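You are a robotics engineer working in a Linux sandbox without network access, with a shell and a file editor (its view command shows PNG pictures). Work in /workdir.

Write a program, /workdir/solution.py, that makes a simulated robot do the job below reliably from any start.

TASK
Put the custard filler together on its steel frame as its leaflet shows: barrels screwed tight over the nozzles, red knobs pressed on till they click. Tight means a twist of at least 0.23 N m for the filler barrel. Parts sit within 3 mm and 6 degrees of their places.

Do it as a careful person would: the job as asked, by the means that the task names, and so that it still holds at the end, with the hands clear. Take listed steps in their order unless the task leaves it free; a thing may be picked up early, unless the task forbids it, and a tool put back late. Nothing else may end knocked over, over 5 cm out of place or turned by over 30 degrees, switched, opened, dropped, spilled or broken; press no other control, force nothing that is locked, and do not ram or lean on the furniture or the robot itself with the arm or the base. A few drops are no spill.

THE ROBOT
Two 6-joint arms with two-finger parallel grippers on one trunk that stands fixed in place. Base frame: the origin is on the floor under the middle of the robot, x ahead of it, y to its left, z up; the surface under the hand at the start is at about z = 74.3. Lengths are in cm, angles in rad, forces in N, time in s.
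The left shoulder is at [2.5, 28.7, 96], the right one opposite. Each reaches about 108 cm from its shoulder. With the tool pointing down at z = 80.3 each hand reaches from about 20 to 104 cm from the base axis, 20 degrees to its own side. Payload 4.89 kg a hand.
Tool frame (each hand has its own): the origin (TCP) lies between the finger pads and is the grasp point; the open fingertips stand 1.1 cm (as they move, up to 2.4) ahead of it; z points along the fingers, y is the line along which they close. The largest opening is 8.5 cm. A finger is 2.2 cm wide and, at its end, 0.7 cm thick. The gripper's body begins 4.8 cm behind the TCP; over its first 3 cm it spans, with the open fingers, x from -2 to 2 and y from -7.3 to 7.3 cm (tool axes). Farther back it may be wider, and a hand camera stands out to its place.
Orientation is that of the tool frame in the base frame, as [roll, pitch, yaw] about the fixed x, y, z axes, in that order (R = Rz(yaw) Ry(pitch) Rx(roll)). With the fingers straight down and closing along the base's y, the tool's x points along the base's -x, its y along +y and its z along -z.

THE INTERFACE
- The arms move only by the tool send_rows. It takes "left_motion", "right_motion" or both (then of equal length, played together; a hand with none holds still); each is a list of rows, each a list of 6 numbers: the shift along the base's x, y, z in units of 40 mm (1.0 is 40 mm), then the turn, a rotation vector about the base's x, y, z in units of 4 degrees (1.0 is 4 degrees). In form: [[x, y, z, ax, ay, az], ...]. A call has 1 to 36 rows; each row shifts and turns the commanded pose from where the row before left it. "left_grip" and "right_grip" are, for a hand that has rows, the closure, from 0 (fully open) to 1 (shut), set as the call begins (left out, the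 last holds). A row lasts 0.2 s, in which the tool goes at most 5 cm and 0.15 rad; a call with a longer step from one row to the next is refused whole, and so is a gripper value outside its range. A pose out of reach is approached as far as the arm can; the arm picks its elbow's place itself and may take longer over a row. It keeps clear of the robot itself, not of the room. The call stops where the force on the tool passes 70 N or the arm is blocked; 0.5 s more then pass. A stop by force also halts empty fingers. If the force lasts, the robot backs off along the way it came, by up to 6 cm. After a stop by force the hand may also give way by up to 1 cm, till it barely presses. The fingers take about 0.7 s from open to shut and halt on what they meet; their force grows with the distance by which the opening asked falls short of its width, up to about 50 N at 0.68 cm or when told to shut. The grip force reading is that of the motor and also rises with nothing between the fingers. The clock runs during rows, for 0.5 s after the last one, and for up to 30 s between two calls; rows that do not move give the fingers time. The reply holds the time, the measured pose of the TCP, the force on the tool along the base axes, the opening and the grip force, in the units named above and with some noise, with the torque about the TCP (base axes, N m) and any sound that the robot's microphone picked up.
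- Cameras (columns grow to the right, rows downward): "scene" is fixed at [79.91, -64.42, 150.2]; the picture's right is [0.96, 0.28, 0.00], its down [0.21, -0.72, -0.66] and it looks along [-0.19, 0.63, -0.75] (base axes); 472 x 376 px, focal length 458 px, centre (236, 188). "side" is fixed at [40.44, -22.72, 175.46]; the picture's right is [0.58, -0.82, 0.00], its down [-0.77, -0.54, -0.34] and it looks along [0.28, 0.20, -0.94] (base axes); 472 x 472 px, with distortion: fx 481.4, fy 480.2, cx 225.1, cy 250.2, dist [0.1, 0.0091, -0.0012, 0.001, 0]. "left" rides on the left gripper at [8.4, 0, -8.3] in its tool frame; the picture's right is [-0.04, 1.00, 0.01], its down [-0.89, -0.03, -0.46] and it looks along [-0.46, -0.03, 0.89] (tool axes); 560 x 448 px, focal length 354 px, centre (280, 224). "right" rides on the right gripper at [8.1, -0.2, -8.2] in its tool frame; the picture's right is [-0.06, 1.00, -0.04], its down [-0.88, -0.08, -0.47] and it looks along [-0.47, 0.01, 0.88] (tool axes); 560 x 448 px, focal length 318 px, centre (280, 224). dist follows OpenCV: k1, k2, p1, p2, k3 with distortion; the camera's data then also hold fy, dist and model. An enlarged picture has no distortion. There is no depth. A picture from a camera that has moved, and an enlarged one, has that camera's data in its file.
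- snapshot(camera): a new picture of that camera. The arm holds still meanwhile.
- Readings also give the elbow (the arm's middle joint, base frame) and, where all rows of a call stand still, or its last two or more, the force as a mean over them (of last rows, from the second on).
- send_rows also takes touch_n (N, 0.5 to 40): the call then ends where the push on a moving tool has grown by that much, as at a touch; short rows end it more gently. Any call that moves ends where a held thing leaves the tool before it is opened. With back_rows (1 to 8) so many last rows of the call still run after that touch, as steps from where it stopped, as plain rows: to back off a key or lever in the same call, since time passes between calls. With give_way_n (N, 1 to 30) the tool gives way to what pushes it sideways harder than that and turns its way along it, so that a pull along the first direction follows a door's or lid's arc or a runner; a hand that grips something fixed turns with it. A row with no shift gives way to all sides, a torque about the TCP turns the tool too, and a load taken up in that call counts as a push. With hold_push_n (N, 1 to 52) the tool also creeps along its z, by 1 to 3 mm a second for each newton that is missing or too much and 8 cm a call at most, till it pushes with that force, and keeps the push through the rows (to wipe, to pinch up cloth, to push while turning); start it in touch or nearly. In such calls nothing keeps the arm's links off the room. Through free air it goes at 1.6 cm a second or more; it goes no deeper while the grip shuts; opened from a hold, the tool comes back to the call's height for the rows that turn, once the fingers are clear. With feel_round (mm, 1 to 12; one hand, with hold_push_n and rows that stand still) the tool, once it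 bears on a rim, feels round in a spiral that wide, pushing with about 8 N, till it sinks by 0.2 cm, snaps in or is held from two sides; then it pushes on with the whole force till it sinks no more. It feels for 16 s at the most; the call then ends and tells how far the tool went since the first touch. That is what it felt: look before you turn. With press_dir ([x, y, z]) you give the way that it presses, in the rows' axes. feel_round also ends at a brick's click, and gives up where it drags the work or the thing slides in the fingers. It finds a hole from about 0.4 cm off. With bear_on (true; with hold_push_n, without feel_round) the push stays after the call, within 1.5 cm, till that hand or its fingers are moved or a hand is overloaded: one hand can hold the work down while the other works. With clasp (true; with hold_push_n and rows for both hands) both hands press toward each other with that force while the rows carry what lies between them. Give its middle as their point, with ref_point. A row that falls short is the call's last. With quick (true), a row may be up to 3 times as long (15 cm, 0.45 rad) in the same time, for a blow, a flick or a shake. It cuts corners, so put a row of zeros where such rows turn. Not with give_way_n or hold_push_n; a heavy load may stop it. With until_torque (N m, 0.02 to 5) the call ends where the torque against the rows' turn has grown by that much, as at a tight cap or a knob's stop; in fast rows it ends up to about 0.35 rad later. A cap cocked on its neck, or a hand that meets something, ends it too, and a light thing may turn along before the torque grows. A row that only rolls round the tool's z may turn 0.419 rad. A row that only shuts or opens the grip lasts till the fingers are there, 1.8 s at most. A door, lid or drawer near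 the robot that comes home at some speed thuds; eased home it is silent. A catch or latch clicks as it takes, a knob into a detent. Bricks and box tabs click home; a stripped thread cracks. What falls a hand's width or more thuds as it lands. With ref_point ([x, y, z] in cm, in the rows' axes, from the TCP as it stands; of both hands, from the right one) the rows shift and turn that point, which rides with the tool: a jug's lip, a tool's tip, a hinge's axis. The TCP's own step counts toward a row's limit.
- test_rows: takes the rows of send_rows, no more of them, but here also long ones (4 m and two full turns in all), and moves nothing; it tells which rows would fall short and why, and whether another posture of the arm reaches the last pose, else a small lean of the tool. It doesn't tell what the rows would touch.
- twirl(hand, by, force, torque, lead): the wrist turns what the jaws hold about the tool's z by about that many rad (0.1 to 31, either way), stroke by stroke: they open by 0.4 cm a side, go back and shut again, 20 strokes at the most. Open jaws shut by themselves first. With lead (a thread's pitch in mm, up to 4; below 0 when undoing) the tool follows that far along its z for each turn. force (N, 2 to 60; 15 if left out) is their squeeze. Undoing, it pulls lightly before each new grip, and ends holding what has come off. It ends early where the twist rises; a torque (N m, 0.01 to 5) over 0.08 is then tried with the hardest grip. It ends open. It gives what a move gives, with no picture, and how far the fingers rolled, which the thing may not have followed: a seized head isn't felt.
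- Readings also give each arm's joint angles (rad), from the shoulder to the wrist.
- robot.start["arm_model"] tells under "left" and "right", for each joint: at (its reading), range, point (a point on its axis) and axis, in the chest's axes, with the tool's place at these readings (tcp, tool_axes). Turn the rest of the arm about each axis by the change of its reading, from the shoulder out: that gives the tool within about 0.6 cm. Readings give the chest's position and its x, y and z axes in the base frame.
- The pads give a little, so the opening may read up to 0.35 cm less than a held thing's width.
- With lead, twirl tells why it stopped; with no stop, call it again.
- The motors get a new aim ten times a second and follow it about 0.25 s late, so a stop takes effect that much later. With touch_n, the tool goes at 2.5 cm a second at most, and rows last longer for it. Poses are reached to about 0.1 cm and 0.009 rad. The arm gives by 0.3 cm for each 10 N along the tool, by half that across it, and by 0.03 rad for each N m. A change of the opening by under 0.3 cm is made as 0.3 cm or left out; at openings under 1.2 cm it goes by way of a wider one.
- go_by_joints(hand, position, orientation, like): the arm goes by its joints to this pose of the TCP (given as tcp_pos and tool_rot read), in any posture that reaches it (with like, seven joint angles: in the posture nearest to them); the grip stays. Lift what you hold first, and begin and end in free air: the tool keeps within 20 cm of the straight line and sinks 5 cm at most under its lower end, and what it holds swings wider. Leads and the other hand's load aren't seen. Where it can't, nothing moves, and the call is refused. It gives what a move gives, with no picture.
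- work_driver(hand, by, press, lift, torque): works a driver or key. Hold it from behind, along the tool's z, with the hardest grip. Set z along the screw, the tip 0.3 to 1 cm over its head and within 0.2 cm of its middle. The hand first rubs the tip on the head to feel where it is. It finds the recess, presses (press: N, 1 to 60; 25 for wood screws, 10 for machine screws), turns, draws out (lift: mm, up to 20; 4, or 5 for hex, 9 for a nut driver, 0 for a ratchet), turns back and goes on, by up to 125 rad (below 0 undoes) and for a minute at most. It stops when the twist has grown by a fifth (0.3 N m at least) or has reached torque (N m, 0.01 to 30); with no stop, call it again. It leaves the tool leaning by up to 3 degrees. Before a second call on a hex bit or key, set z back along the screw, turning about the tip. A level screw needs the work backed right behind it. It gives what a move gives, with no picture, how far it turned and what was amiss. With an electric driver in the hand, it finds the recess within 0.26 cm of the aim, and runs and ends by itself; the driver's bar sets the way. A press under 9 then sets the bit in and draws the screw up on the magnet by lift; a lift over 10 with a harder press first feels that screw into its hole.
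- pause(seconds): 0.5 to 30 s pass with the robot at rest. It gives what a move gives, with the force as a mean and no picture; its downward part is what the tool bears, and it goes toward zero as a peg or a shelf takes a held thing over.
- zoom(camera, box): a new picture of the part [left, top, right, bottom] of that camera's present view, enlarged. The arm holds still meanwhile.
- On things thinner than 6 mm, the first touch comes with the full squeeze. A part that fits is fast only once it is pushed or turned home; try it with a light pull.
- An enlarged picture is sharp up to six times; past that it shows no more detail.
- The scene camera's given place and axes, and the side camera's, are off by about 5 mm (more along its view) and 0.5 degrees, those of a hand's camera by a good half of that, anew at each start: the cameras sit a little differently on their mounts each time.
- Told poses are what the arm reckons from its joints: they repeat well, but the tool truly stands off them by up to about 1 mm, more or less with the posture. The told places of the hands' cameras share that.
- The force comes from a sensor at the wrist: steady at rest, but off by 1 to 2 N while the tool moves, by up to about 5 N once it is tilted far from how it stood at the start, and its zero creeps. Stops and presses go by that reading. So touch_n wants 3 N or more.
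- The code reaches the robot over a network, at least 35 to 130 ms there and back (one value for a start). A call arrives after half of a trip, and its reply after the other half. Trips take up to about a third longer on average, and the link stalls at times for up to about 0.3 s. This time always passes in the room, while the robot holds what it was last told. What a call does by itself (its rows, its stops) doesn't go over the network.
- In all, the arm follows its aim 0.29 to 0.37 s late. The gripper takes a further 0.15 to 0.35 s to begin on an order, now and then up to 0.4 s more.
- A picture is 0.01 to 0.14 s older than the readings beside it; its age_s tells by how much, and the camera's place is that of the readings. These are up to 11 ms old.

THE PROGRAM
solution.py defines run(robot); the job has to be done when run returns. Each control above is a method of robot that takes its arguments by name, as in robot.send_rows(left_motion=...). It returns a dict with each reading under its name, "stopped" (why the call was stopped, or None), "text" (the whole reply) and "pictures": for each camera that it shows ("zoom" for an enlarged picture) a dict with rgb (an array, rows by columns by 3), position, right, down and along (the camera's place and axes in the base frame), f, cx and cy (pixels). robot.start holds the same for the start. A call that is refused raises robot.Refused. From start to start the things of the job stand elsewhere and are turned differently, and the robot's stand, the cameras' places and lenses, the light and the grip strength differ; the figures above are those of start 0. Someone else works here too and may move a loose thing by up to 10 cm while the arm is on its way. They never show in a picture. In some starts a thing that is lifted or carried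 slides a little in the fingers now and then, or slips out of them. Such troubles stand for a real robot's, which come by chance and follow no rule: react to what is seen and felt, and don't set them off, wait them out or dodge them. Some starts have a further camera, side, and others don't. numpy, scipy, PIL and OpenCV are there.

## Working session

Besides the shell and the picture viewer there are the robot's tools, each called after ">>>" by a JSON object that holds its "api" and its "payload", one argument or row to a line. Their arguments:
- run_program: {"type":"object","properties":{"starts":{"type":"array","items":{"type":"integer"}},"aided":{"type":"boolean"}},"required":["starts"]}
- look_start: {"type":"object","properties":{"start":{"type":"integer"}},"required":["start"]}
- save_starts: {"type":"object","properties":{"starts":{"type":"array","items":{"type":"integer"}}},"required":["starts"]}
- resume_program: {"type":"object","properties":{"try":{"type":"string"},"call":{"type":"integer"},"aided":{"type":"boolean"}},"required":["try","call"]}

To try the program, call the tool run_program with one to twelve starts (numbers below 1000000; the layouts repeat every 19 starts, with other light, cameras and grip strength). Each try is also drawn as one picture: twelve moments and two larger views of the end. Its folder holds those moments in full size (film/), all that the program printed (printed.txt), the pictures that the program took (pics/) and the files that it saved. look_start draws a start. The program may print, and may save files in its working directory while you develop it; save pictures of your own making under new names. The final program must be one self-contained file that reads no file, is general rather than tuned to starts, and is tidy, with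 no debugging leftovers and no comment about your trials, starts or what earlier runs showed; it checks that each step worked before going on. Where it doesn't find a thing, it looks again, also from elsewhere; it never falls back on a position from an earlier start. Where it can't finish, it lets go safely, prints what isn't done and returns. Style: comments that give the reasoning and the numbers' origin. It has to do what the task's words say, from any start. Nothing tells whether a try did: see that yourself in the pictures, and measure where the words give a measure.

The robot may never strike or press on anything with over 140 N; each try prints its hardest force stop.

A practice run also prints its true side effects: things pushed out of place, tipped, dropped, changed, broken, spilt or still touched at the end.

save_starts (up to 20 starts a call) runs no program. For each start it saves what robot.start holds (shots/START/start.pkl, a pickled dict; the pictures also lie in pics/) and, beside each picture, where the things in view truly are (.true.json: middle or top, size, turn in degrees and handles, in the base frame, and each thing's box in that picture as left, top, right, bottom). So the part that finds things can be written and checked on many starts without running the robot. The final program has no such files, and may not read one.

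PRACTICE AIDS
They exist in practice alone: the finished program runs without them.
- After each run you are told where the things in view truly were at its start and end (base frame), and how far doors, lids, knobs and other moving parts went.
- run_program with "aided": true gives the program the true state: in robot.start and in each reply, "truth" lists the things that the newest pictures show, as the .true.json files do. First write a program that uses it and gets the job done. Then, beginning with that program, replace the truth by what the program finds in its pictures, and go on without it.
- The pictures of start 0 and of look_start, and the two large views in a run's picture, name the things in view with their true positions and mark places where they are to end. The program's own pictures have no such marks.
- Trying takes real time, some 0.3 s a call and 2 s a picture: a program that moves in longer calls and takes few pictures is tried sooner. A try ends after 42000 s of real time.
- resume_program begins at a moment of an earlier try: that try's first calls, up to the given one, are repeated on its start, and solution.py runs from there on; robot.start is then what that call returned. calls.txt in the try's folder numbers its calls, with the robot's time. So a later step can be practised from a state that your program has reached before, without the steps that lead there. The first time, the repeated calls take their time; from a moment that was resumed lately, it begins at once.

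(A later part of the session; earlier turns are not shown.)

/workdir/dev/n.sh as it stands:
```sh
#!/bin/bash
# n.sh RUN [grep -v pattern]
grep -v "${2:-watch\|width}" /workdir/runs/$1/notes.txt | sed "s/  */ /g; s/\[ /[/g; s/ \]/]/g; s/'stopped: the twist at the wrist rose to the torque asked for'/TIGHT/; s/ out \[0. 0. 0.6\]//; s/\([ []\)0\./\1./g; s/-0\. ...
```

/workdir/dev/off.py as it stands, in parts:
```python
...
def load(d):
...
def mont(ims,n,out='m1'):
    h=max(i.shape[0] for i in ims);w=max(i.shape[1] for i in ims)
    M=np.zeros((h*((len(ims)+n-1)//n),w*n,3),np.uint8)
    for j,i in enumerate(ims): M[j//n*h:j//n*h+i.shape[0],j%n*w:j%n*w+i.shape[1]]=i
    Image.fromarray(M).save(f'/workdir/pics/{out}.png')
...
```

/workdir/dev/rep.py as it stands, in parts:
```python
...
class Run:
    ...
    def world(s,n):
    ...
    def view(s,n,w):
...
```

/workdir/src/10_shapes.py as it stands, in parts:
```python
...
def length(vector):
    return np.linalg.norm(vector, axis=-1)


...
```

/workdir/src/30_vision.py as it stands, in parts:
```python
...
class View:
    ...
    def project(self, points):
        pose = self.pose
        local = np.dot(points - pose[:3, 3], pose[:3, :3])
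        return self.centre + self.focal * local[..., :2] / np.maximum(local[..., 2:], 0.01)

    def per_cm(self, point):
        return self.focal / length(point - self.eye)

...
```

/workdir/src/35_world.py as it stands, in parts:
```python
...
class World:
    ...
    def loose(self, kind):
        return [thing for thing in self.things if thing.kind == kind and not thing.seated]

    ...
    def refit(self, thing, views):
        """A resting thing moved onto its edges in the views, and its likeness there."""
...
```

>>> {"api": "run_program", "payload": {
  "starts": [194,196,200,202,204,205,207,206,209,210,212,214],
  "aided": true
}}

```text
start 194: the program ran to its end; ended at 1074 s after 474 calls; force stops 0; side effects: none; picture: runs/016_start194/film.png
truly, at the start (base frame, cm): push bar middle [57.7, 35.8, 75.1], turned 87.0 degrees; steel nozzle middle [55.6, 62.3, 75.4], turned 147.0 degrees; white piston middle [48.4, 29.7, 77.8], turned 21.0 degrees; steel nozzle middle [59.6, 73.5, 75.4], turned -21.0 degrees; white piston middle [73.2, 14.1, 77.8], turned 6.0 degrees; steel nozzle middle [74.8, 36.5, 75.4], turned -129.0 degrees; white piston middle [53.9, 4.8, 77.8], turned -118.0 degrees; filler barrel middle [44.7, 50.9, 75.2], turned -80.0 degrees; red knob middle [41.5, 25.3, 74.1], turned -161.0 degrees; filler barrel middle [38.7, 63.6, 75.2], turned -84.0 degrees; red knob middle [50.4, 20.1, 74.1], turned 27.0 degrees; filler barrel middle [47.8, 36.6, 75.2], turned 26.0 degrees; red knob middle [59.7, 20.1, 74.1], turned -160.0 degrees; small nylon mould middle [60.2, 0.7, 74.9], turned -126.0 degrees; small nylon mould middle [62.5, -9.3, 74.9], turned -90.0 degrees; small nylon mould middle [72.3, 3.1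, 74.9], turned -37.0 degrees
truly, at the end (base frame, cm): push bar middle [69.1, 35.0, 88.5], turned -83.0 degrees; steel nozzle middle [68.2, 42.0, 77.9], turned 29.0 degrees; white piston middle [70.1, 27.9, 85.2], turned -22.0 degrees; steel nozzle middle [70.0, 27.9, 77.9], turned -145.0 degrees; white piston middle [68.2, 42.0, 85.2], turned -67.0 degrees; steel nozzle middle [69.1, 35.0, 77.9], turned 148.0 degrees; white piston middle [69.2, 35.0, 85.2], turned -171.0 degrees; filler barrel middle [69.1, 35.0, 82.1], turned -115.0 degrees; red knob middle [70.1, 27.9, 90.1], turned 127.0 degrees; filler barrel middle [68.2, 42.0, 82.1], turned 116.0 degrees; red knob middle [69.2, 35.0, 90.1], turned -46.0 degrees; filler barrel middle [70.0, 27.9, 82.1], turned -131.0 degrees; red knob middle [68.2, 42.0, 90.1], turned 127.0 degrees
The custard filler is together.

start 196: the program ran to its end; ended at 1008 s after 472 calls; force stops 0; side effects: none; picture: runs/016_start196/film.png
truly, at the start (base frame, cm): push bar middle [62.3, -5.2, 75.0], turned 73.0 degrees; steel nozzle middle [84.2, 31.4, 75.4], turned 10.0 degrees; white piston middle [56.5, 6.5, 77.9], turned 176.0 degrees; steel nozzle middle [85.5, 5.0, 75.4], turned 91.0 degrees; white piston middle [76.6, -11.4, 77.9], turned -137.0 degrees; steel nozzle middle [76.6, -4.2, 75.4], turned 64.0 degrees; white piston middle [62.5, -25.8, 77.9], turned 87.0 degrees; filler barrel middle [55.0, 15.1, 75.2], turned -116.0 degrees; red knob middle [65.2, -21.4, 74.1], turned 84.0 degrees; filler barrel middle [51.9, 25.8, 75.2], turned 24.0 degrees; red knob middle [51.8, -17.4, 74.1], turned 170.0 degrees; filler barrel middle [94.6, 25.1, 75.2], turned -119.0 degrees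; red knob middle [84.6, -1.0, 74.1], turned 71.0 degrees; small nylon mould middle [48.1, -33.2, 74.8], turned -121.0 degrees; small nylon mould middle [63.5, -35.7, 74.8], turned -72.0 degrees; bar rest middle [62.4, -2.3, 73.7], turned -113.0 degrees
truly, at the end (base frame, cm): push bar middle [72.0, -3.8, 88.9], turned 77.0 degrees; steel nozzle middle [70.3, -11.0, 77.9], turned -130.0 degrees; white piston middle [72.0, -3.8, 85.5], turned 103.0 degrees; steel nozzle middle [73.6, 3.3, 77.9], turned 18.0 degrees; white piston middle [70.3, -10.9, 85.5], turned 159.0 degrees; steel nozzle middle [71.9, -3.8, 77.9], turned 172.0 degrees; white piston middle [73.6, 3.4, 85.5], turned 34.0 degrees; filler barrel middle [71.9, -3.8, 82.3], turned -63.0 degrees; red knob middle [73.6, 3.4, 90.6], turned 31.0 degrees; filler barrel middle [70.3, -11.0, 82.3], turned -65.0 degrees; red knob middle [70.3, -10.9, 90.6], turned 127.0 degrees; filler barrel middle [73.6, 3.4, 82.3], turned 69.0 degrees; red knob middle [72.0, -3.8, 90.6], turned 38.0 degrees
Trying again: a barrel is no longer where it was.
The custard filler is together.

start 200: the program ran to its end; ended at 1031 s after 494 calls; force stops 0; side effects: none; picture: runs/016_start200/film.png
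truly, at the start (base frame, cm): push bar middle [54.5, 20.3, 76.9], turned -102.0 degrees; steel nozzle middle [71.0, 21.9, 77.1], turned 157.0 degrees; white piston middle [72.2, -4.4, 79.5], turned -11.0 degrees; steel nozzle middle [80.5, 45.6, 77.1], turned -62.0 degrees; white piston middle [41.9, 18.0, 79.5], turned -31.0 degrees; steel nozzle middle [80.6, 19.7, 77.2], turned 61.0 degrees; white piston middle [71.1, 11.3, 79.5], turned 68.0 degrees; filler barrel middle [57.7, 54.0, 76.9], turned 122.0 degrees; red knob middle [75.9, 10.5, 75.9], turned 151.0 degrees; filler barrel middle [63.3, 46.1, 76.9], turned -40.0 degrees; red knob middle [56.0, -0.7, 75.9], turned 145.0 degrees; filler barrel middle [40.5, 26.6, 76.9], turned 96.0 degrees; red knob middle [52.2, 4.7, 75.9], turned -168.0 degrees; nozzle rack middle [59.5, 36.3, 76.4], turned -119.0 degrees; small nylon mould middle [53.8, -15.3, 76.7], turned -112.0 degrees; bar rest middle [54.5, 20.3, 75.6], turned -102.0 degrees
truly, at the end (base frame, cm): push bar middle [64.7, 16.6, 89.9], turned 93.0 degrees; steel nozzle middle [64.7, 16.6, 79.6], turned 60.0 degrees; white piston middle [64.7, 16.6, 86.7], turned -138.0 degrees; steel nozzle middle [64.3, 23.5, 79.6], turned -137.0 degrees; white piston middle [64.3, 23.5, 86.7], turned -107.0 degrees; steel nozzle middle [65.0, 9.7, 79.6], turned -35.0 degrees; white piston middle [65.0, 9.7, 86.7], turned -69.0 degrees; filler barrel middle [64.3, 23.5, 83.7], turned 148.0 degrees; red knob middle [65.0, 9.7, 91.4], turned 14.0 degrees; filler barrel middle [65.0, 9.7, 83.7], turned 93.0 degrees; red knob middle [64.3, 23.5, 91.4], turned 68.0 degrees; filler barrel middle [64.7, 16.6, 83.7], turned 143.0 degrees; red knob middle [64.7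, 16.6, 91.4], turned 55.0 degrees
The custard filler is together.

start 202: the program ran to its end; ended at 1019 s after 498 calls; force stops 0; side effects: none; picture: runs/016_start202/film.png
truly, at the start (base frame, cm): push bar middle [61.5, 6.1, 76.4], turned -79.0 degrees; steel nozzle middle [65.0, 22.5, 76.8], turned 89.0 degrees; white piston middle [68.9, 17.2, 79.2], turned -91.0 degrees; steel nozzle middle [50.5, 12.9, 76.8], turned 12.0 degrees; white piston middle [80.5, 10.2, 79.2], turned 87.0 degrees; steel nozzle middle [55.9, 16.4, 76.8], turned 28.0 degrees; white piston middle [50.0, -13.9, 79.2], turned -124.0 degrees; filler barrel middle [50.9, 41.1, 76.6], turned -12.0 degrees; red knob middle [55.1, -4.5, 75.5], turned -4.0 degrees; filler barrel middle [83.1, 19.2, 76.6], turned -145.0 degrees; red knob middle [50.4, 6.3, 75.5], turned 58.0 degrees; filler barrel middle [75.7, 36.7, 76.6], turned 25.0 degrees; red knob middle [64.8, -8.4, 75.5], turned 157.0 degrees; small nylon mould middle [57.2, -20.5, 76.2], turned -78.0 degrees; nozzle rack middle [72.6, 28.1, 76.0], turned -105.0 degrees; bar rest middle [61.5, 6.1, 75.2], turned -79.0 degrees
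truly, at the end (base frame, cm): push bar middle [73.3, 12.3, 89.9], turned -93.0 degrees; steel nozzle middle [73.6, 19.3, 79.3], turned -14.0 degrees; white piston middle [73.3, 12.2, 86.7], turned 167.0 degrees; steel nozzle middle [73.0, 5.1, 79.3], turned -82.0 degrees; white piston middle [73.6, 19.4, 86.7], turned -36.0 degrees; steel nozzle middle [73.3, 12.2, 79.3], turned -75.0 degrees; white piston middle [73.0, 5.1, 86.7], turned 154.0 degrees; filler barrel middle [73.3, 12.2, 83.6], turned 10.0 degrees; red knob middle [73.3, 12.2, 91.5], turned -87.0 degrees; filler barrel middle [73.6, 19.4, 83.6], turned 74.0 degrees; red knob middle [72.9, 5.1, 91.5], turned -24.0 degrees; filler barrel middle [73.0, 5.1, 83.6], turned 93.0 degrees; red knob middle [73.6, 19.4, 91.5], turned 74.0 degrees
Trying again: a barrel is no longer where it was.
The custard filler is together.

start 204: the program ran to its end; ended at 1174 s after 561 calls; force stops 0; side effects: none; picture: runs/016_start204/film.png
truly, at the start (base frame, cm): push bar middle [58.2, 15.4, 77.0], turned -128.0 degrees; steel nozzle middle [60.1, 39.1, 77.3], turned 140.0 degrees; white piston middle [47.1, 10.1, 79.8], turned -113.0 degrees; steel nozzle middle [75.6, -0.5, 77.3], turned 60.0 degrees; white piston middle [83.9, -15.4, 79.8], turned -144.0 degrees; steel nozzle middle [78.3, 13.0, 77.3], turned -113.0 degrees; white piston middle [67.2, -6.6, 79.8], turned -53.0 degrees; filler barrel middle [71.9, 45.1, 77.1], turned 114.0 degrees; red knob middle [67.7, -15.8, 76.0], turned 148.0 degrees; filler barrel middle [77.2, 37.8, 77.1], turned 17.0 degrees; red knob middle [54.5, -6.3, 76.0], turned 14.0 degrees; filler barrel middle [81.1, 22.0, 77.1], turned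 96.0 degrees; red knob middle [52.6, 3.4, 76.0], turned -138.0 degrees; nozzle rack middle [63.2, 28.6, 76.5], turned -92.0 degrees; small nylon mould middle [54.6, -18.7, 76.6], turned -141.0 degrees; bar rest middle [59.1, 15.7, 75.7], turned -101.0 degrees
truly, at the end (base frame, cm): push bar middle [69.2, 12.3, 90.7], turned 82.0 degrees; steel nozzle middle [68.3, 5.2, 79.8], turned -91.0 degrees; white piston middle [69.3, 12.3, 87.3], turned 119.0 degrees; steel nozzle middle [70.4, 19.5, 79.8], turned -60.0 degrees; white piston middle [68.3, 5.1, 87.3], turned -65.0 degrees; steel nozzle middle [69.4, 12.4, 79.8], turned 119.0 degrees; white piston middle [70.3, 19.6, 87.3], turned -161.0 degrees; filler barrel middle [70.3, 19.6, 84.2], turned -157.0 degrees; red knob middle [69.3, 12.3, 92.3], turned 59.0 degrees; filler barrel middle [69.3, 12.4, 84.2], turned -86.0 degrees; red knob middle [70.3, 19.6, 92.3], turned -93.0 degrees; filler barrel middle [68.3, 5.1, 84.2], turned -54.0 degrees; red knob middle [68.3, 5.1, 92.3], turned 107.0 degrees
Trying again: the nozzle slipped out.
Trying again: a barrel is no longer where it was.
Trying again: the piston slipped out.
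Trying again: the bar didn't stay in its place.
Trying again: the knob slipped out.
The custard filler is together.

start 205: the program ran to its end; ended at 1217 s after 582 calls; force stops 0; side effects: none; picture: runs/016_start205/film.png
truly, at the start (base frame, cm): push bar middle [64.9, 14.9, 76.7], turned -88.0 degrees; steel nozzle middle [53.6, 31.1, 77.0], turned 58.0 degrees; white piston middle [84.0, -1.9, 79.3], turned 99.0 degrees; steel nozzle middle [66.7, -8.5, 77.0], turned -46.0 degrees; white piston middle [47.6, 17.6, 79.3], turned 112.0 degrees; steel nozzle middle [89.5, 23.8, 77.0], turned 165.0 degrees; white piston middle [48.5, -6.7, 79.3], turned 30.0 degrees; filler barrel middle [70.6, 46.2, 76.7], turned -108.0 degrees; red knob middle [77.4, -18.5, 75.7], turned 99.0 degrees; filler barrel middle [51.9, 7.0, 76.7], turned 16.0 degrees; red knob middle [59.2, -2.6, 75.7], turned -145.0 degrees; filler barrel middle [50.7, 41.8, 76.7], turned 40.0 degrees; red knob middle [68.2, -12.1, 75.7], turned 111.0 degrees; small nylon mould middle [60.8, -29.2, 76.5], turned -52.0 degrees; small nylon mould middle [69.2, -33.8, 76.5], turned -93.0 degrees; steel ejector pin middle [67.2, -42.7, 77.1], turned -81.0 degrees
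truly, at the end (base frame, cm): push bar middle [73.5, 10.0, 89.7], turned -93.0 degrees; steel nozzle middle [73.1, 3.0, 79.4], turned -96.0 degrees; white piston middle [73.5, 10.0, 86.5], turned -25.0 degrees; steel nozzle middle [73.9, 16.9, 79.4], turned -150.0 degrees; white piston middle [73.1, 3.0, 86.5], turned 46.0 degrees; steel nozzle middle [73.6, 10.0, 79.4], turned 31.0 degrees; white piston middle [73.9, 16.9, 86.5], turned -74.0 degrees; filler barrel middle [73.9, 16.9, 83.5], turned 19.0 degrees; red knob middle [73.1, 3.0, 91.3], turned 0.0 degrees; filler barrel middle [73.1, 3.0, 83.5], turned 11.0 degrees; red knob middle [73.9, 16.9, 91.3], turned 110.0 degrees; filler barrel middle [73.5, 10.0, 83.5], turned 66.0 degrees; red knob middle [73.5, 10.0, 91.3], turned -3.0 degrees
Trying again: the nozzle slipped out.
Trying again: the piston slipped out.
The custard filler is together.

start 207: the program ran to its end; ended at 1057 s after 506 calls; force stops 0; side effects: none; picture: runs/016_start207/film.png
truly, at the start (base frame, cm): push bar middle [64.2, 31.3, 76.8], turned -106.0 degrees; steel nozzle middle [67.7, 5.0, 77.1], turned 53.0 degrees; white piston middle [51.9, 17.3, 79.5], turned -154.0 degrees; steel nozzle middle [93.3, 44.3, 77.1], turned -15.0 degrees; white piston middle [86.8, 23.5, 79.5], turned -45.0 degrees; steel nozzle middle [91.2, 35.8, 77.1], turned 59.0 degrees; white piston middle [63.9, 10.6, 79.5], turned 165.0 degrees; filler barrel middle [80.6, 59.8, 76.8], turned 150.0 degrees; red knob middle [87.2, 19.2, 75.8], turned 164.0 degrees; filler barrel middle [88.3, 51.8, 76.8], turned 18.0 degrees; red knob middle [78.1, 12.7, 75.8], turned 159.0 degrees; filler barrel middle [56.4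, 42.5, 76.8], turned 1.0 degrees; red knob middle [84.1, 30.8, 75.8], turned 136.0 degrees; small nylon mould middle [56.6, -7.3, 76.5], turned -67.0 degrees; small nylon mould middle [61.5, -14.9, 76.5], turned -99.0 degrees; small nylon mould middle [72.2, -4.3, 76.5], turned -93.0 degrees
truly, at the end (base frame, cm): push bar middle [79.1, 26.7, 90.2], turned -99.0 degrees; steel nozzle middle [77.9, 19.7, 79.6], turned -17.0 degrees; white piston middle [79.1, 26.8, 86.9], turned 118.0 degrees; steel nozzle middle [79.0, 26.8, 79.6], turned -114.0 degrees; white piston middle [80.2, 33.8, 86.9], turned -145.0 degrees; steel nozzle middle [80.3, 33.8, 79.6], turned -32.0 degrees; white piston middle [77.9, 19.7, 86.9], turned 86.0 degrees; filler barrel middle [80.2, 33.8, 83.8], turned 62.0 degrees; red knob middle [80.2, 33.8, 91.8], turned 44.0 degrees; filler barrel middle [79.1, 26.8, 83.8], turned 37.0 degrees; red knob middle [77.9, 19.7, 91.8], turned 0.0 degrees; filler barrel middle [77.9, 19.7, 83.8], turned 12.0 degrees; red knob middle [79.1, 26.8, 91.8], turned -113.0 degrees
Trying again: a rest is no longer where it was.
The custard filler is together.

start 206: the program ran to its end; ended at 248 s after 145 calls; force stops 0; side effects: none; picture: runs/016_start206/film.png
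truly, at the start (base frame, cm): push bar middle [57.2, 10.3, 75.7], turned -82.0 degrees; steel nozzle middle [78.4, 10.0, 75.9], turned 15.0 degrees; white piston middle [65.8, 6.2, 78.4], turned 140.0 degrees; steel nozzle middle [84.0, 4.6, 75.9], turned 35.0 degrees; white piston middle [78.6, -4.7, 78.4], turned -82.0 degrees; steel nozzle middle [50.4, 19.3, 75.9], turned 45.0 degrees; white piston middle [84.3, 14.0, 78.4], turned -93.0 degrees; filler barrel middle [54.1, 35.2, 75.7], turned -109.0 degrees; red knob middle [61.6, -15.6, 74.7], turned 111.0 degrees; filler barrel middle [84.1, 22.2, 75.7], turned 157.0 degrees; red knob middle [69.9, -11.8, 74.7], turned 9.0 degrees; filler barrel middle [70.0, 35.2, 75.7], turned -97.0 degrees; red knob middle [52.4, 4.6, 74.7], turned -140.0 degrees; nozzle rack middle [70.2, 25.9, 75.2], turned -91.0 degrees; small nylon mould middle [66.9, -22.0, 75.3], turned -117.0 degrees; bar rest middle [59.1, 9.0, 74.4], turned -96.0 degrees
truly, at the end (base frame, cm): push bar middle [57.2, 10.3, 75.7], turned -82.0 degrees; steel nozzle middle [72.6, 8.9, 78.4], turned -90.0 degrees; white piston middle [65.8, 6.2, 78.4], turned 140.0 degrees; steel nozzle middle [77.7, 4.7, 74.6], turned 35.0 degrees; white piston middle [78.6, -4.7, 78.4], turned -82.0 degrees; steel nozzle middle [71.8, 1.8, 78.4], turned -62.0 degrees; white piston middle [84.3, 14.0, 78.4], turned -93.0 degrees; filler barrel middle [54.1, 35.2, 75.7], turned -109.0 degrees; red knob middle [61.6, -15.6, 74.7], turned 111.0 degrees; filler barrel middle [84.1, 22.2, 75.7], turned 157.0 degrees; red knob middle [69.9, -11.8, 74.7], turned 9.0 degrees; filler barrel middle [70.0, 35.2, 75.7], turned -97.0 degrees; red knob middle [52.4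, 4.6, 74.7], turned -140.0 degrees
Trying again: the nozzle slipped out.
Giving up: no nozzle can be taken without knocking something.
Not done: 1 x nozzle, 3 x barrel, 3 x piston, 1 x bar, 3 x knob

start 209: the program ran to its end; ended at 451 s after 202 calls; force stops 0; side effects: none; picture: runs/016_start209/film.png
truly, at the start (base frame, cm): push bar middle [62.0, -3.9, 76.4], turned -109.0 degrees; steel nozzle middle [68.7, -20.6, 76.6], turned -10.0 degrees; white piston middle [51.2, -17.4, 79.0], turned -41.0 degrees; steel nozzle middle [48.8, -9.6, 76.6], turned -12.0 degrees; white piston middle [79.4, -18.2, 79.0], turned -101.0 degrees; steel nozzle middle [76.8, 20.6, 76.6], turned -72.0 degrees; white piston middle [79.4, -12.3, 79.0], turned 135.0 degrees; filler barrel middle [58.5, 19.3, 76.4], turned 125.0 degrees; red knob middle [62.0, 12.7, 75.3], turned 157.0 degrees; filler barrel middle [92.2, 12.1, 76.4], turned 12.0 degrees; red knob middle [76.1, -27.8, 75.3], turned -17.0 degrees; filler barrel middle [80.8, 0.5, 76.4], turned 50.0 degrees; red knob middle [49.6, -27.5, 75.3], turned -71.0 degrees; small nylon mould middle [56.1, -34.6, 76.1], turned -86.0 degrees; nozzle rack middle [73.9, 13.8, 75.9], turned -127.0 degrees; small nylon mould middle [66.1, -36.6, 76.1], turned -120.0 degrees
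truly, at the end (base frame, cm): push bar middle [62.0, -3.9, 76.4], turned -109.0 degrees; steel nozzle middle [71.7, -12.2, 79.1], turned -94.0 degrees; white piston middle [51.2, -17.4, 79.0], turned -41.0 degrees; steel nozzle middle [73.5, -5.3, 79.1], turned -97.0 degrees; white piston middle [79.4, -18.2, 79.0], turned -101.0 degrees; steel nozzle middle [75.2, 1.5, 79.1], turned -176.0 degrees; white piston middle [79.4, -12.3, 79.0], turned 135.0 degrees; filler barrel middle [75.2, 1.5, 83.3], turned -99.0 degrees; red knob middle [62.0, 12.7, 75.3], turned 157.0 degrees; filler barrel middle [92.2, 12.1, 76.4], turned 12.0 degrees; red knob middle [76.1, -27.8, 75.3], turned -17.0 degrees; filler barrel middle [80.8, 0.5, 76.4], turned 50.0 degrees; red knob middle [49.6, -27.5, 75.3], turned -71.0 degrees
Trying again: the right arm fell short.
Trying again: the right arm fell short.
Trying again: the right arm fell short.
Trying again: the right arm fell short.
Trying again: the right arm fell short.
Trying again: the right arm fell short.
Trying again: the right arm fell short.
Trying again: the right arm fell short.
Trying again: the right arm fell short.
Trying again: the right arm fell short.
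Trying again: the right arm fell short.
Trying again: the right arm fell short.
Trying again: the right arm fell short.
Trying again: the right arm fell short.
Trying again: the right arm fell short.
Giving up: too many setbacks.
While getting clear: the right arm fell short.
While getting clear: the right arm fell short.
Not done: 3 x barrel, 3 x piston, 1 x bar, 3 x knob

start 210: the program ran to its end; ended at 1118 s after 512 calls; force stops 0; side effects: none; picture: runs/016_start210/film.png
truly, at the start (base frame, cm): push bar middle [66.4, 1.8, 76.5], turned -121.0 degrees; steel nozzle middle [67.8, 35.6, 76.7], turned -41.0 degrees; white piston middle [87.1, 20.8, 79.2], turned -179.0 degrees; steel nozzle middle [67.6, 16.1, 76.7], turned -175.0 degrees; white piston middle [74.6, -11.6, 79.2], turned -60.0 degrees; steel nozzle middle [60.1, 23.8, 76.7], turned -52.0 degrees; white piston middle [51.0, -3.7, 79.2], turned -19.0 degrees; filler barrel middle [56.0, 2.8, 76.5], turned -50.0 degrees; red knob middle [63.8, -11.9, 75.4], turned 4.0 degrees; filler barrel middle [85.7, 7.4, 76.5], turned -2.0 degrees; red knob middle [78.1, -14.9, 75.4], turned -178.0 degrees; filler barrel middle [97.4, 42.4, 76.5], turned -10.0 degrees; red knob middle [88.1, -8.3, 75.4], turned 67.0 degrees; small nylon mould middle [59.0, -24.8, 76.2], turned -108.0 degrees; small nylon mould middle [68.0, -22.3, 76.2], turned -102.0 degrees; small nylon mould middle [61.1, -34.3, 76.2], turned -85.0 degrees
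truly, at the end (base frame, cm): push bar middle [76.7, 9.4, 89.9], turned 86.0 degrees; steel nozzle middle [76.6, 9.5, 79.2], turned -144.0 degrees; white piston middle [76.2, 2.4, 86.6], turned 107.0 degrees; steel nozzle middle [77.1, 16.6, 79.2], turned 102.0 degrees; white piston middle [77.1, 16.6, 86.6], turned -133.0 degrees; steel nozzle middle [76.3, 2.3, 79.2], turned -126.0 degrees; white piston middle [76.7, 9.5, 86.6], turned -82.0 degrees; filler barrel middle [76.7, 9.5, 83.5], turned -15.0 degrees; red knob middle [77.1, 16.6, 91.5], turned -59.0 degrees; filler barrel middle [77.1, 16.6, 83.5], turned -137.0 degrees; red knob middle [76.6, 9.5, 91.5], turned 79.0 degrees; filler barrel middle [76.2, 2.3, 83.5], turned -30.0 degrees; red knob middle [76.2, 2.4, 91.5], turned -36.0 degrees
Trying again: a barrel is no longer where it was.
The custard filler is together.

start 212: the program ran to its end; ended at 1081 s after 545 calls; force stops 0; side effects: none; picture: runs/016_start212/film.png
truly, at the start (base frame, cm): push bar middle [59.3, 31.8, 76.1], turned -85.0 degrees; steel nozzle middle [45.1, 37.2, 76.4], turned 77.0 degrees; white piston middle [77.3, 32.0, 78.9], turned 159.0 degrees; steel nozzle middle [72.1, 32.0, 76.4], turned 26.0 degrees; white piston middle [78.7, 40.4, 78.9], turned -84.0 degrees; steel nozzle middle [65.2, 62.1, 76.4], turned 66.0 degrees; white piston middle [76.5, 25.3, 78.9], turned -171.0 degrees; filler barrel middle [56.8, 58.4, 76.2], turned 62.0 degrees; red knob middle [65.3, 16.2, 75.1], turned -7.0 degrees; filler barrel middle [40.6, 26.1, 76.2], turned -106.0 degrees; red knob middle [73.7, 9.7, 75.1], turned 92.0 degrees; filler barrel middle [40.3, 50.4, 76.2], turned -127.0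 degrees; red knob middle [52.6, 7.3, 75.1], turned -117.0 degrees; small nylon mould middle [63.5, 2.2, 75.7], turned -67.0 degrees; nozzle rack middle [60.9, 48.4, 76.0], turned -93.0 degrees; small nylon mould middle [70.8, -1.7, 75.7], turned -82.0 degrees
truly, at the end (base frame, cm): push bar middle [65.6, 31.9, 89.8], turned -77.0 degrees; steel nozzle middle [67.2, 24.8, 79.0], turned 11.0 degrees; white piston middle [64.0, 39.1, 86.5], turned 92.0 degrees; steel nozzle middle [63.9, 39.0, 79.0], turned -31.0 degrees; white piston middle [65.6, 31.9, 86.5], turned -151.0 degrees; steel nozzle middle [65.6, 31.9, 79.0], turned 37.0 degrees; white piston middle [67.2, 24.8, 86.5], turned 132.0 degrees; filler barrel middle [65.6, 31.9, 83.3], turned -16.0 degrees; red knob middle [64.0, 39.1, 91.5], turned 6.0 degrees; filler barrel middle [67.2, 24.8, 83.3], turned 19.0 degrees; red knob middle [65.6, 31.9, 91.5], turned 55.0 degrees; filler barrel middle [64.0, 39.0, 83.3], turned -20.0 degrees; red knob middle [67.2, 24.8, 91.5], turned -154.0 degrees
The custard filler is together.

start 214: the program ran to its end; ended at 3752 s after 1500 calls; force stops 0; side effects: none; picture: runs/016_start214/film.png
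truly, at the start (base frame, cm): push bar middle [50.1, 10.8, 76.4], turned -92.0 degrees; steel nozzle middle [50.3, 48.7, 76.8], turned -172.0 degrees; white piston middle [66.7, -1.4, 79.3], turned 82.0 degrees; steel nozzle middle [59.9, 23.0, 76.9], turned -8.0 degrees; white piston middle [60.2, 13.8, 79.3], turned 23.0 degrees; steel nozzle middle [60.6, 34.3, 76.8], turned 146.0 degrees; white piston middle [71.8, 4.0, 79.3], turned 99.0 degrees; filler barrel middle [65.7, 53.4, 76.6], turned -164.0 degrees; red knob middle [58.8, -0.7, 75.5], turned -87.0 degrees; filler barrel middle [74.1, 23.6, 76.6], turned -6.0 degrees; red knob middle [79.3, -3.1, 75.5], turned -170.0 degrees; filler barrel middle [38.3, 38.5, 76.6], turned -156.0 degrees; red knob middle [68.9, 13.5, 75.5], turned 162.0 degrees; nozzle rack middle [62.8, 38.8, 76.1], turned -62.0 degrees; small nylon mould middle [63.3, -13.9, 76.1], turned -32.0 degrees; small nylon mould middle [48.6, -17.5, 76.1], turned -124.0 degrees
truly, at the end (base frame, cm): push bar middle [64.4, 16.9, 90.3], turned -90.0 degrees; steel nozzle middle [64.6, 24.3, 79.4], turned 90.0 degrees; white piston middle [64.4, 17.0, 86.9], turned -81.0 degrees; steel nozzle middle [64.4, 17.0, 79.4], turned -158.0 degrees; white piston middle [64.5, 24.3, 86.9], turned -19.0 degrees; steel nozzle middle [64.3, 9.7, 79.4], turned -124.0 degrees; white piston middle [64.4, 9.7, 86.9], turned -119.0 degrees; filler barrel middle [64.5, 24.3, 83.7], turned 98.0 degrees; red knob middle [64.4, 9.7, 91.9], turned 154.0 degrees; filler barrel middle [64.3, 9.7, 83.7], turned -167.0 degrees; red knob middle [64.5, 24.3, 91.9], turned 148.0 degrees; filler barrel middle [64.4, 17.0, 83.7], turned -27.0 degrees; red knob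 middle [37.3, 8.6, 75.7], turned 44.0 degrees
Trying again: the knob doesn't go into its place.
Trying again: the knob doesn't go into its place.
Trying again: the knob doesn't go into its place.
Trying again: the knob doesn't go into its place.
Trying again: the knob doesn't go into its place.
Trying again: the knob doesn't go into its place.
Trying again: the knob doesn't go into its place.
Trying again: the knob doesn't go into its place.
Trying again: the knob doesn't go into its place.
Trying again: the knob doesn't go into its place.
Trying again: the knob doesn't go into its place.
Trying again: the knob doesn't go into its place.
Trying again: the knob doesn't go into its place.
Trying again: the knob doesn't go into its place.
Trying again: the knob doesn't go into its place.
Giving up: too many setbacks.
Not done: 1 x knob
```

```bash
cd /workdir && dev/n.sh 016_start209 "xx" 170 | sed -n '/FETCH barrel/,$p' | head -12; grep -n "" runs/016_start209/trace.txt | sed -n '164,172p' | cut -d: -f2- | cut -c1-420; echo; dev/n.sh 016_start214 "watch\|width" 230 | sed -n '/FETCH bar /,$p' | sed -n '1,12p'
```

```text
148 258s FETCH barrel [58.48 19.31 76.38] right cost 2.8 grip .0 pick 1.3 tilt 48
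154 278s watch [-.04 .06 .] err [-.07 .07 -.01] tilt 93.0/93 rack0.82 barr0.86 knob0.92 barr0.93
156 281s watch [.04 -.07 .01] err [-.02 -. -.01] tilt 93.0/93 barr0.8 knob0.95 barr0.91
161 291s width 3.67 / 3.72
167 302s held [-. .02 .06] [. .4 .] before err [-.07 .02 .02] tilt .2/0 after err [-. -.01 -.02] tilt .6/0 barr0.9 barr0.88 barr0.88 barr0.88
170 309s lower True [.03 .01 .05] tilt 45 seat F 3.1 
175 314s in_place True seen [. .01 .05] .5 err [. .04 -.04] tilt .0/0 barr0.89
181 395s twirl ['fingers rolled: 16.057', 'strokes: 6']
182 421s twirl ['fingers rolled: .489', 'strokes: 2', TIGHT]
184 427s SETBACK the right arm fell short
185 428s SETBACK the right arm fell short
186 429s SETBACK the right arm fell short
164 mount_one/deliver/go send_rows {'right_motion': 19} 300.5 [74.51, 2.13, 91.1] 3.67 87.3 [0.5, -0.1, 1.9] [0.09, 0.17, -0.05] []
165 mount_one/deliver/line send_rows {'right_motion': 6} 302.5 [74.53, 2.12, 88.62] 3.67 87.1 [0.9, 0.3, 1.8] [0.03, 0.2, -0.09] []
166 measure_held/both_views/view zoom {'camera': 'right', 'box': [48, 82, 505, 448]}       ['1.22 times; it has an f, cx and cy of its own']
167 measure_held/both_views/view zoom {'camera': 'scene', 'box': [250, 128, 328, 190]}       ['6.05 times; it has an f, cx and cy of its own']
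168 deliver/lower/line send_rows {'touch_n': 6, 'right_motion': 7} 305.3 [74.5, 2.2, 87.13] 3.67 86.5 [0.7, 0.6, 1.9] [0.02, 0.2, -0.13] []
169 deliver/lower/line send_rows {'touch_n': 6, 'right_motion': 4} 306.9 [74.5, 2.2, 87.11] 3.67 87.9 [0.7, 0.6, 2.0] [0.04, 0.2, -0.13] []
170 lower/sink/line send_rows {'touch_n': 6, 'right_motion': 11} 309.4 [74.55, 2.19, 85.64] 3.67 86.8 [1.8, 0.0, 3.1] [0.11, 0.38, -0.13] ["stopped in row 10 (right hand): the force on the tool changed by as much as was asked; the commanded pose now lies on the row's line, as far along as "]
171 mount_one/deliver/set_opening send_rows {'right_grip': 0.37, 'right_motion': 1} 310.9 [74.55, 2.19, 85.64] 5.3 0.1 [1.4, 0.0, 2.6] [0.09, 0.3, -0.13] []
172 deliver/back_out/line send_rows {'right_motion': 3} 312.3 [72.47, 4.19, 88.47] 5.3 0.2 [0.4, -0.9, 1.5] [0.11, 0.1, 0.0] []

385 952s FETCH bar [50.13 10.82 76.43] left cost .6 grip .0 pick .2 tilt 0
401 978s held [-.14 -.02 .17] [-.1 .3 .] before err [-.01 .08 .05] tilt .3/0 after err [-.04 -.07 -.12] tilt .5/0 bar0.92 bar0.91 bar0.91 bar0.91
404 986s lower True [-.02 .01 -.09] tilt 0 seat F 0 
409 990s in_place True seen [-.04 .07 -.04] .1 err [. -.19 -.07] tilt .0/0 bar0.96
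409 990s FETCH knob [79.19 -3.12 75.49] left cost .5 grip .0 pick .3 tilt 0
425 1019s held [-.12 -.02 .11] [. .3 -.] before err [.13 .06 -.09] tilt .3/0 after err [.03 . -.2] tilt .4/0 knob0.89 knob0.85 knob0.88 knob0.86
428 1026s lower True [.03 -.02 -.09] tilt 0 seat F 0 
433 1030s in_place True seen [.06 .01 -.09] .4 err [-.07 -.01 -.03] tilt .0/0 knob0.99
440 1042s send_rows ['heard: snap']
444 1045s in_place True seen [.01 -.01 -.1] .1 err [.03 -.01 -.04] tilt .0/0 knob1.0
444 1045s press 20.8
444 1045s FETCH knob [58.79 -.75 75.49] left cost .5 grip .0 pick .3 tilt 0
```

```bash
cd /workdir && sed -n '179,186p' runs/016_start209/trace.txt | cut -c1-460; echo; dev/n.sh 016_start214 "watch\|width" 250 | sed -n '/FETCH bar /,$p' | sed -n '13,30p'
```

```text
179 tighten/reach/line send_rows {'right_motion': 4} 321.7 [75.24, 1.52, 91.18] 5.3 0.0 [1.1, -0.1, 0.3] [0.0, 0.15, -0.01] []
180 tighten/reach/line send_rows {'touch_n': 6, 'right_motion': 12} 324.9 [75.22, 1.53, 87.19] 5.3 0.2 [0.6, 0.0, 0.6] [0.0, 0.1, 0.0] []
181 assemble/work_on/tighten twirl {'hand': 'right', 'by': 24, 'force': 30, 'torque': 0.45, 'lead': 2.5} 395.0 [75.21, 1.5, 86.63] 5.42 0.6 [1.0, 0.4, 0.6] [-0.06, 0.15, -0.01] ['fingers rolled: 16.057', 'strokes: 6']
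182 assemble/work_on/tighten twirl {'hand': 'right', 'by': 24, 'force': 30, 'torque': 0.45, 'lead': 2.5} 421.1 [75.22, 1.5, 86.68] 5.42 0.0 [1.3, -0.3, 0.6] [0.05, 0.19, -0.03] ['fingers rolled: 0.489', 'strokes: 2', 'stopped: the twist at the wrist rose to the torque asked for']
183 work_on/tighten/set_opening send_rows {'right_grip': 0.37, 'right_motion': 1} 422.1 [75.23, 1.49, 86.69] 5.42 0.0 [1.3, -0.2, 0.9] [0.05, 0.2, -0.03] []
184 tighten/back_out/line send_rows {'right_motion': 31} 427.2 [75.11, 1.72, 89.83] 5.42 0.0 [1.2, -0.2, 0.9] [0.03, 0.17, -0.03] ['right hand out of reach, approached as far as the arm can: row 22 (row 22: joint 6 at its end (1 is at the shoulder); short by 0.3 cm and 0.122 rad)']
185 get_clear/back_out/line send_rows {'right_motion': 10} 428.2 [75.09, 1.83, 89.85] 5.42 0.0 [0.7, 0.3, 0.7] [-0.04, 0.11, -0.02] ['right hand out of reach, approached as far as the arm can: row 1 (row 1: joint 6 at its end (1 is at the shoulder); short by 0.2 cm and 0.105 rad)']
186 get_clear/back_out/line send_rows {'right_motion': 10} 429.2 [75.04, 1.93, 89.85] 5.42 0.4 [0.2, 0.4, 0.7] [-0.04, 0.03, -0.02] ['right hand out of reach, approached as far as the arm can: row 1 (row 1: joint 6 at its end (1 is at the shoulder); short by 0.2 cm and 0.105 rad)']

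460 1072s held [-.08 -.02 .21] [. .2 -.] before err [.07 -.02 -.] tilt .2/0 after err [-.01 -.04 -.21] tilt .2/0 knob0.96 knob0.95 knob0.95 knob0.95
463 1079s lower True [.01 -.01 -.11] tilt 0 seat F 1.0 
468 1083s in_place True seen [-.01 -.02 -.07] .1 err [-.03 .02 -.03] tilt .0/0 knob0.93
475 1096s send_rows ['heard: snap']
479 1099s in_place True seen [.04 -.02 -.09] .1 err [-.03 .02 -.04] tilt .0/0 knob0.98
479 1099s press 18.9
479 1099s FETCH knob [68.91 13.48 75.52] left cost 4.6 grip .6 pick 1.8 tilt 36 out [.6 -.01 .6]
495 1132s held [-.2 -.02 .54] [. 6.8 .] before err [.01 -.03 .38] tilt 89.9/90 after err [.23 .2 .02] tilt 83.1/90 knob0.76 knob0.85 knob0.82 knob0.82
498 1134s held [.01 -.01 .01] [. .1 .] before err [.29 .19 -.01] tilt 90.0/83 after err [.3 .21 -.02] tilt 89.9/83 knob0.8 knob0.77 knob0.74 knob0.74
501 1139s lower True [.01 -.02 .08] tilt 47 BENCH F 0 
505 1145s FETCH knob [46.48 26.16 75.64] left cost 3.5 grip .6 pick 1.5 tilt 45
521 1174s held [-.02 -.01 -.03] [. .7 -.] before err [.06 -.05 .09] tilt .1/180 after err [.05 -.06 .13] tilt .8/180 knob0.91 knob0.93 knob0.93 knob0.91
526 1198s lower False [-.03 -.04 .94] tilt 46 seat F 6.3 FELT ['the left tool went since the first touch: [-.05, .06, .01]']
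529 1200s held [. -.01 .] [. -. -.] before err [-.02 -.09 .2] tilt .4/179 after err [-.03 -.09 .2] tilt .4/179 knob0.91 knob0.89 knob0.91 knob0.88
534 1224s lower False [-.15 -. .94] tilt 46 seat F 7.6 FELT ['the left tool went since the first touch: [-.03, .02, .01]']
537 1226s held [-. -. -.] [-. -.3 .] before err [.02 -.1 .16] tilt .5/180 after err [.02 -.09 .17] tilt .4/180 knob0.89 knob0.87 knob0.87 knob0.85
542 1251s lower False [-.21 -.02 .93] tilt 45 seat F 7.0 FELT ['the left tool went since the first touch: [-.07, .0, .01]']
545 1253s held [-. -.01 .01] [. -.2 -.] before err [-.01 -.06 .09] tilt .5/179 after err [-.02 -.07 .08] tilt .6/179 knob0.9 knob0.88 knob0.91 knob0.9
```

```bash
cd /workdir/dev && grep -n "def draw" -A12 off.py | head -16; ./n.sh 016_start214 "xx" 150 | sed -n '/^479.*FETCH/,$p' | grep "watch" | head -9; cat > t14.py <<'EOF'
from rep import *
ims=[]
for a in sys.argv[1:]:
    if '_' in a: R=Run(a); continue
    n=int(a); w=R.world(n); v=R.view(n,w)
    ks=[t for t in v.meta['truth'] if t['name']=='red knob']
    t=min(ks,key=lambda t:length(v.project(np.array(t['centre']))-v.size/2)); c=np.array(t['centre'])
    p=v.project(c).astype(int); h=int(2*v.per_cm(c))
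    im=np.pad(v.rgb,((h,h),(h,h),(0,0)))[p[1]:p[1]+2*h,p[0]:p[0]+2*h]; im=cv2.resize(im,(200,200),interpolation=cv2.INTER_CUBIC)
    cv2.putText(im,f"{a} t{t['tilt']}",(5,15),0,.5,(255,255,0)); ims.append(im)
mont(ims,6)
EOF
python - <<'EOF'
import pickle
m=pickle.load(open('/workdir/runs/016_start214/views.pkl','rb'))
print([(x['n'],x['tag'].split('/')[-1]) for x in m if 479<x['n']<600 and 'watch' in x['tag']])
EOF
./n.sh 016_start204 "xx" 170 | sed -n '/knob slipped/,$p' | head -9
```

```text
28:def draw(view,things,solids=(),k=2,crop=None):
29-    im=cv2.resize(view.rgb,None,fx=k,fy=k,interpolation=cv2.INTER_CUBIC)
30-    for t in things:
31-        for _,p,dd,_ in sighted(t,[view],[s for s in solids if s is not t]):
32-            px,n=view.project(p),view.normals(p,dd); near=.8+.06*view.per_cm(t.middle); mi,cl=view.edges_across(px,n,near,view.per_cm(t.middle)); ok=((cl>0)&(abs(mi)<near)).any(1)
33-            for q,o in zip(px,ok): cv2.circle(im,(int((q[0]*k-.5)*16),int((q[1]*k-.5)*16)),14,(0,255,0) if o else (255,0,255),-1,cv2.LINE_AA,4)
34-    if crop:
35-        c=view.project(things[0].middle)*k; h=crop*view.per_cm(things[0].middle)*k
36-        im=cv2.resize(cv2.getRectSubPix(im,(int(h),int(h)),tuple(map(float,c))),(500,500),interpolation=cv2.INTER_CUBIC)
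37-    return im
38-def mont(ims,n,out='m1'):
39-    h=max(i.shape[0] for i in ims);w=max(i.shape[1] for i in ims)
40-    M=np.zeros((h*((len(ims)+n-1)//n),w*n,3),np.uint8)
483 1111s watch [.22 .12 -.] err [.23 .1 .01] tilt 180.0/0 moul0.85 moul0.64 moul0.81 knob0.44 knob0.68
485 1114s watch [.15 .06 -.] err [.39 .16 .01] tilt 180.0/0 rest0.56 knob0.57 knob0.76
505 1145s watch [-.08 -.16 -.] err [.18 .16 -.06] tilt 90.0/90 knob0.46 knob0.62
509 1154s watch [-.04 -.15 -.] err [.14 .01 -.06] tilt 90.0/90 rest0.39 knob0.35 knob0.53 knob0.66
511 1157s watch [-.05 .03 .] err [.09 .04 -.06] tilt 90.0/90 knob0.76 knob0.73
571 1324s watch [.03 -.02 .] err [.08 -.14 -.06] tilt 90.0/90 knob0.89 knob0.8
575 1328s watch [.01 -.01 -.] err [.09 -.15 -.06] tilt 90.0/90 knob0.69 knob0.69
577 1331s watch [-.02 .03 .] err [.07 -.12 -.06] tilt 90.0/90 knob0.78 knob0.87
637 1497s watch [-. -.09 .] err [.06 -.16 -.06] tilt 90.0/90 knob0.84 knob0.82
[(483, 'watch'), (485, 'watch'), (505, 'watch'), (509, 'watch'), (511, 'watch'), (571, 'watch'), (575, 'watch'), (577, 'watch')]
480 1052s SETBACK the knob slipped out
481 1054s LOOK_FOR knob {'knob': 1}
487 1060s found [('knob', array([53.57, 2.87, 75.97]), 'err [-.03 -.03 -.03] tilt .0/0')] missing {} rack0.98 rest0.51 moul0.72 moul0.72 knob0.94 knob0.94
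487 1060s FETCH knob [54.5 -6.3 75.99] left cost .5 grip .0 pick .3 tilt 0
491 1070s watch [-.01 .06 -.] err [-. .06 -.01] tilt .0/0 moul0.68 knob0.91 knob0.94 knob0.91
493 1073s watch [.02 .02 -.] err [.02 .08 -.01] tilt .0/0 knob1.0 knob0.98
498 1082s width 2.29 / 2.29
503 1088s held [-.1 -.02 .03] [. .3 -.] before err [-.02 .08 -.04] tilt .2/0 after err [-.11 .03 -.07] tilt .5/0 knob0.95 knob0.92 knob0.92 knob0.92
506 1095s lower True [-. . -.05] tilt 0 seat F 1.7 
```

```bash
cd /workdir/dev && python t14.py 016_start214 483 485 494 505 509 511 520 521 571 575 577 637; python - <<'EOF'
from rep import *
r=Run('016_start214'); first=[m for m in r.meta if 'watch' in m['tag']][0]; w=r.world(first['n'])
views=[r.view(m['n'],w) for m in r.meta if m['n']<first['n'] and 'find_frame' not in m['tag']]
for t in w.loose('knob'): print(t.middle,t.tilt,w.refit(t,views)[1])
for m in r.meta:
    s=[(np.round(P[:3,3],1).tolist(),int(np.degrees(np.arccos(np.clip(P[2,2],-1,1))))) for k,P,sc,se,f in m['things'] if k=='knob' and not se and abs(P[1,3]-13.5)<3]
    if m['n']<490 and s!=globals().get('last'): print(m['n'],m['tag'],s); last=s
EOF
```

```text
[79.19 -3.12 75.49] 0.0 0.9261744966442953
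[58.79 -0.75 75.49] 0.0 0.9342105263157895
[68.91 13.48 75.52] 180.0 0.7924528301886793
5 assemble/survey/find_frame []
80 reach/checked/watch [([68.9, 13.5, 76.5], 180)]
485 reach/checked/watch [([69.1, 13.6, 76.5], 180)]
```

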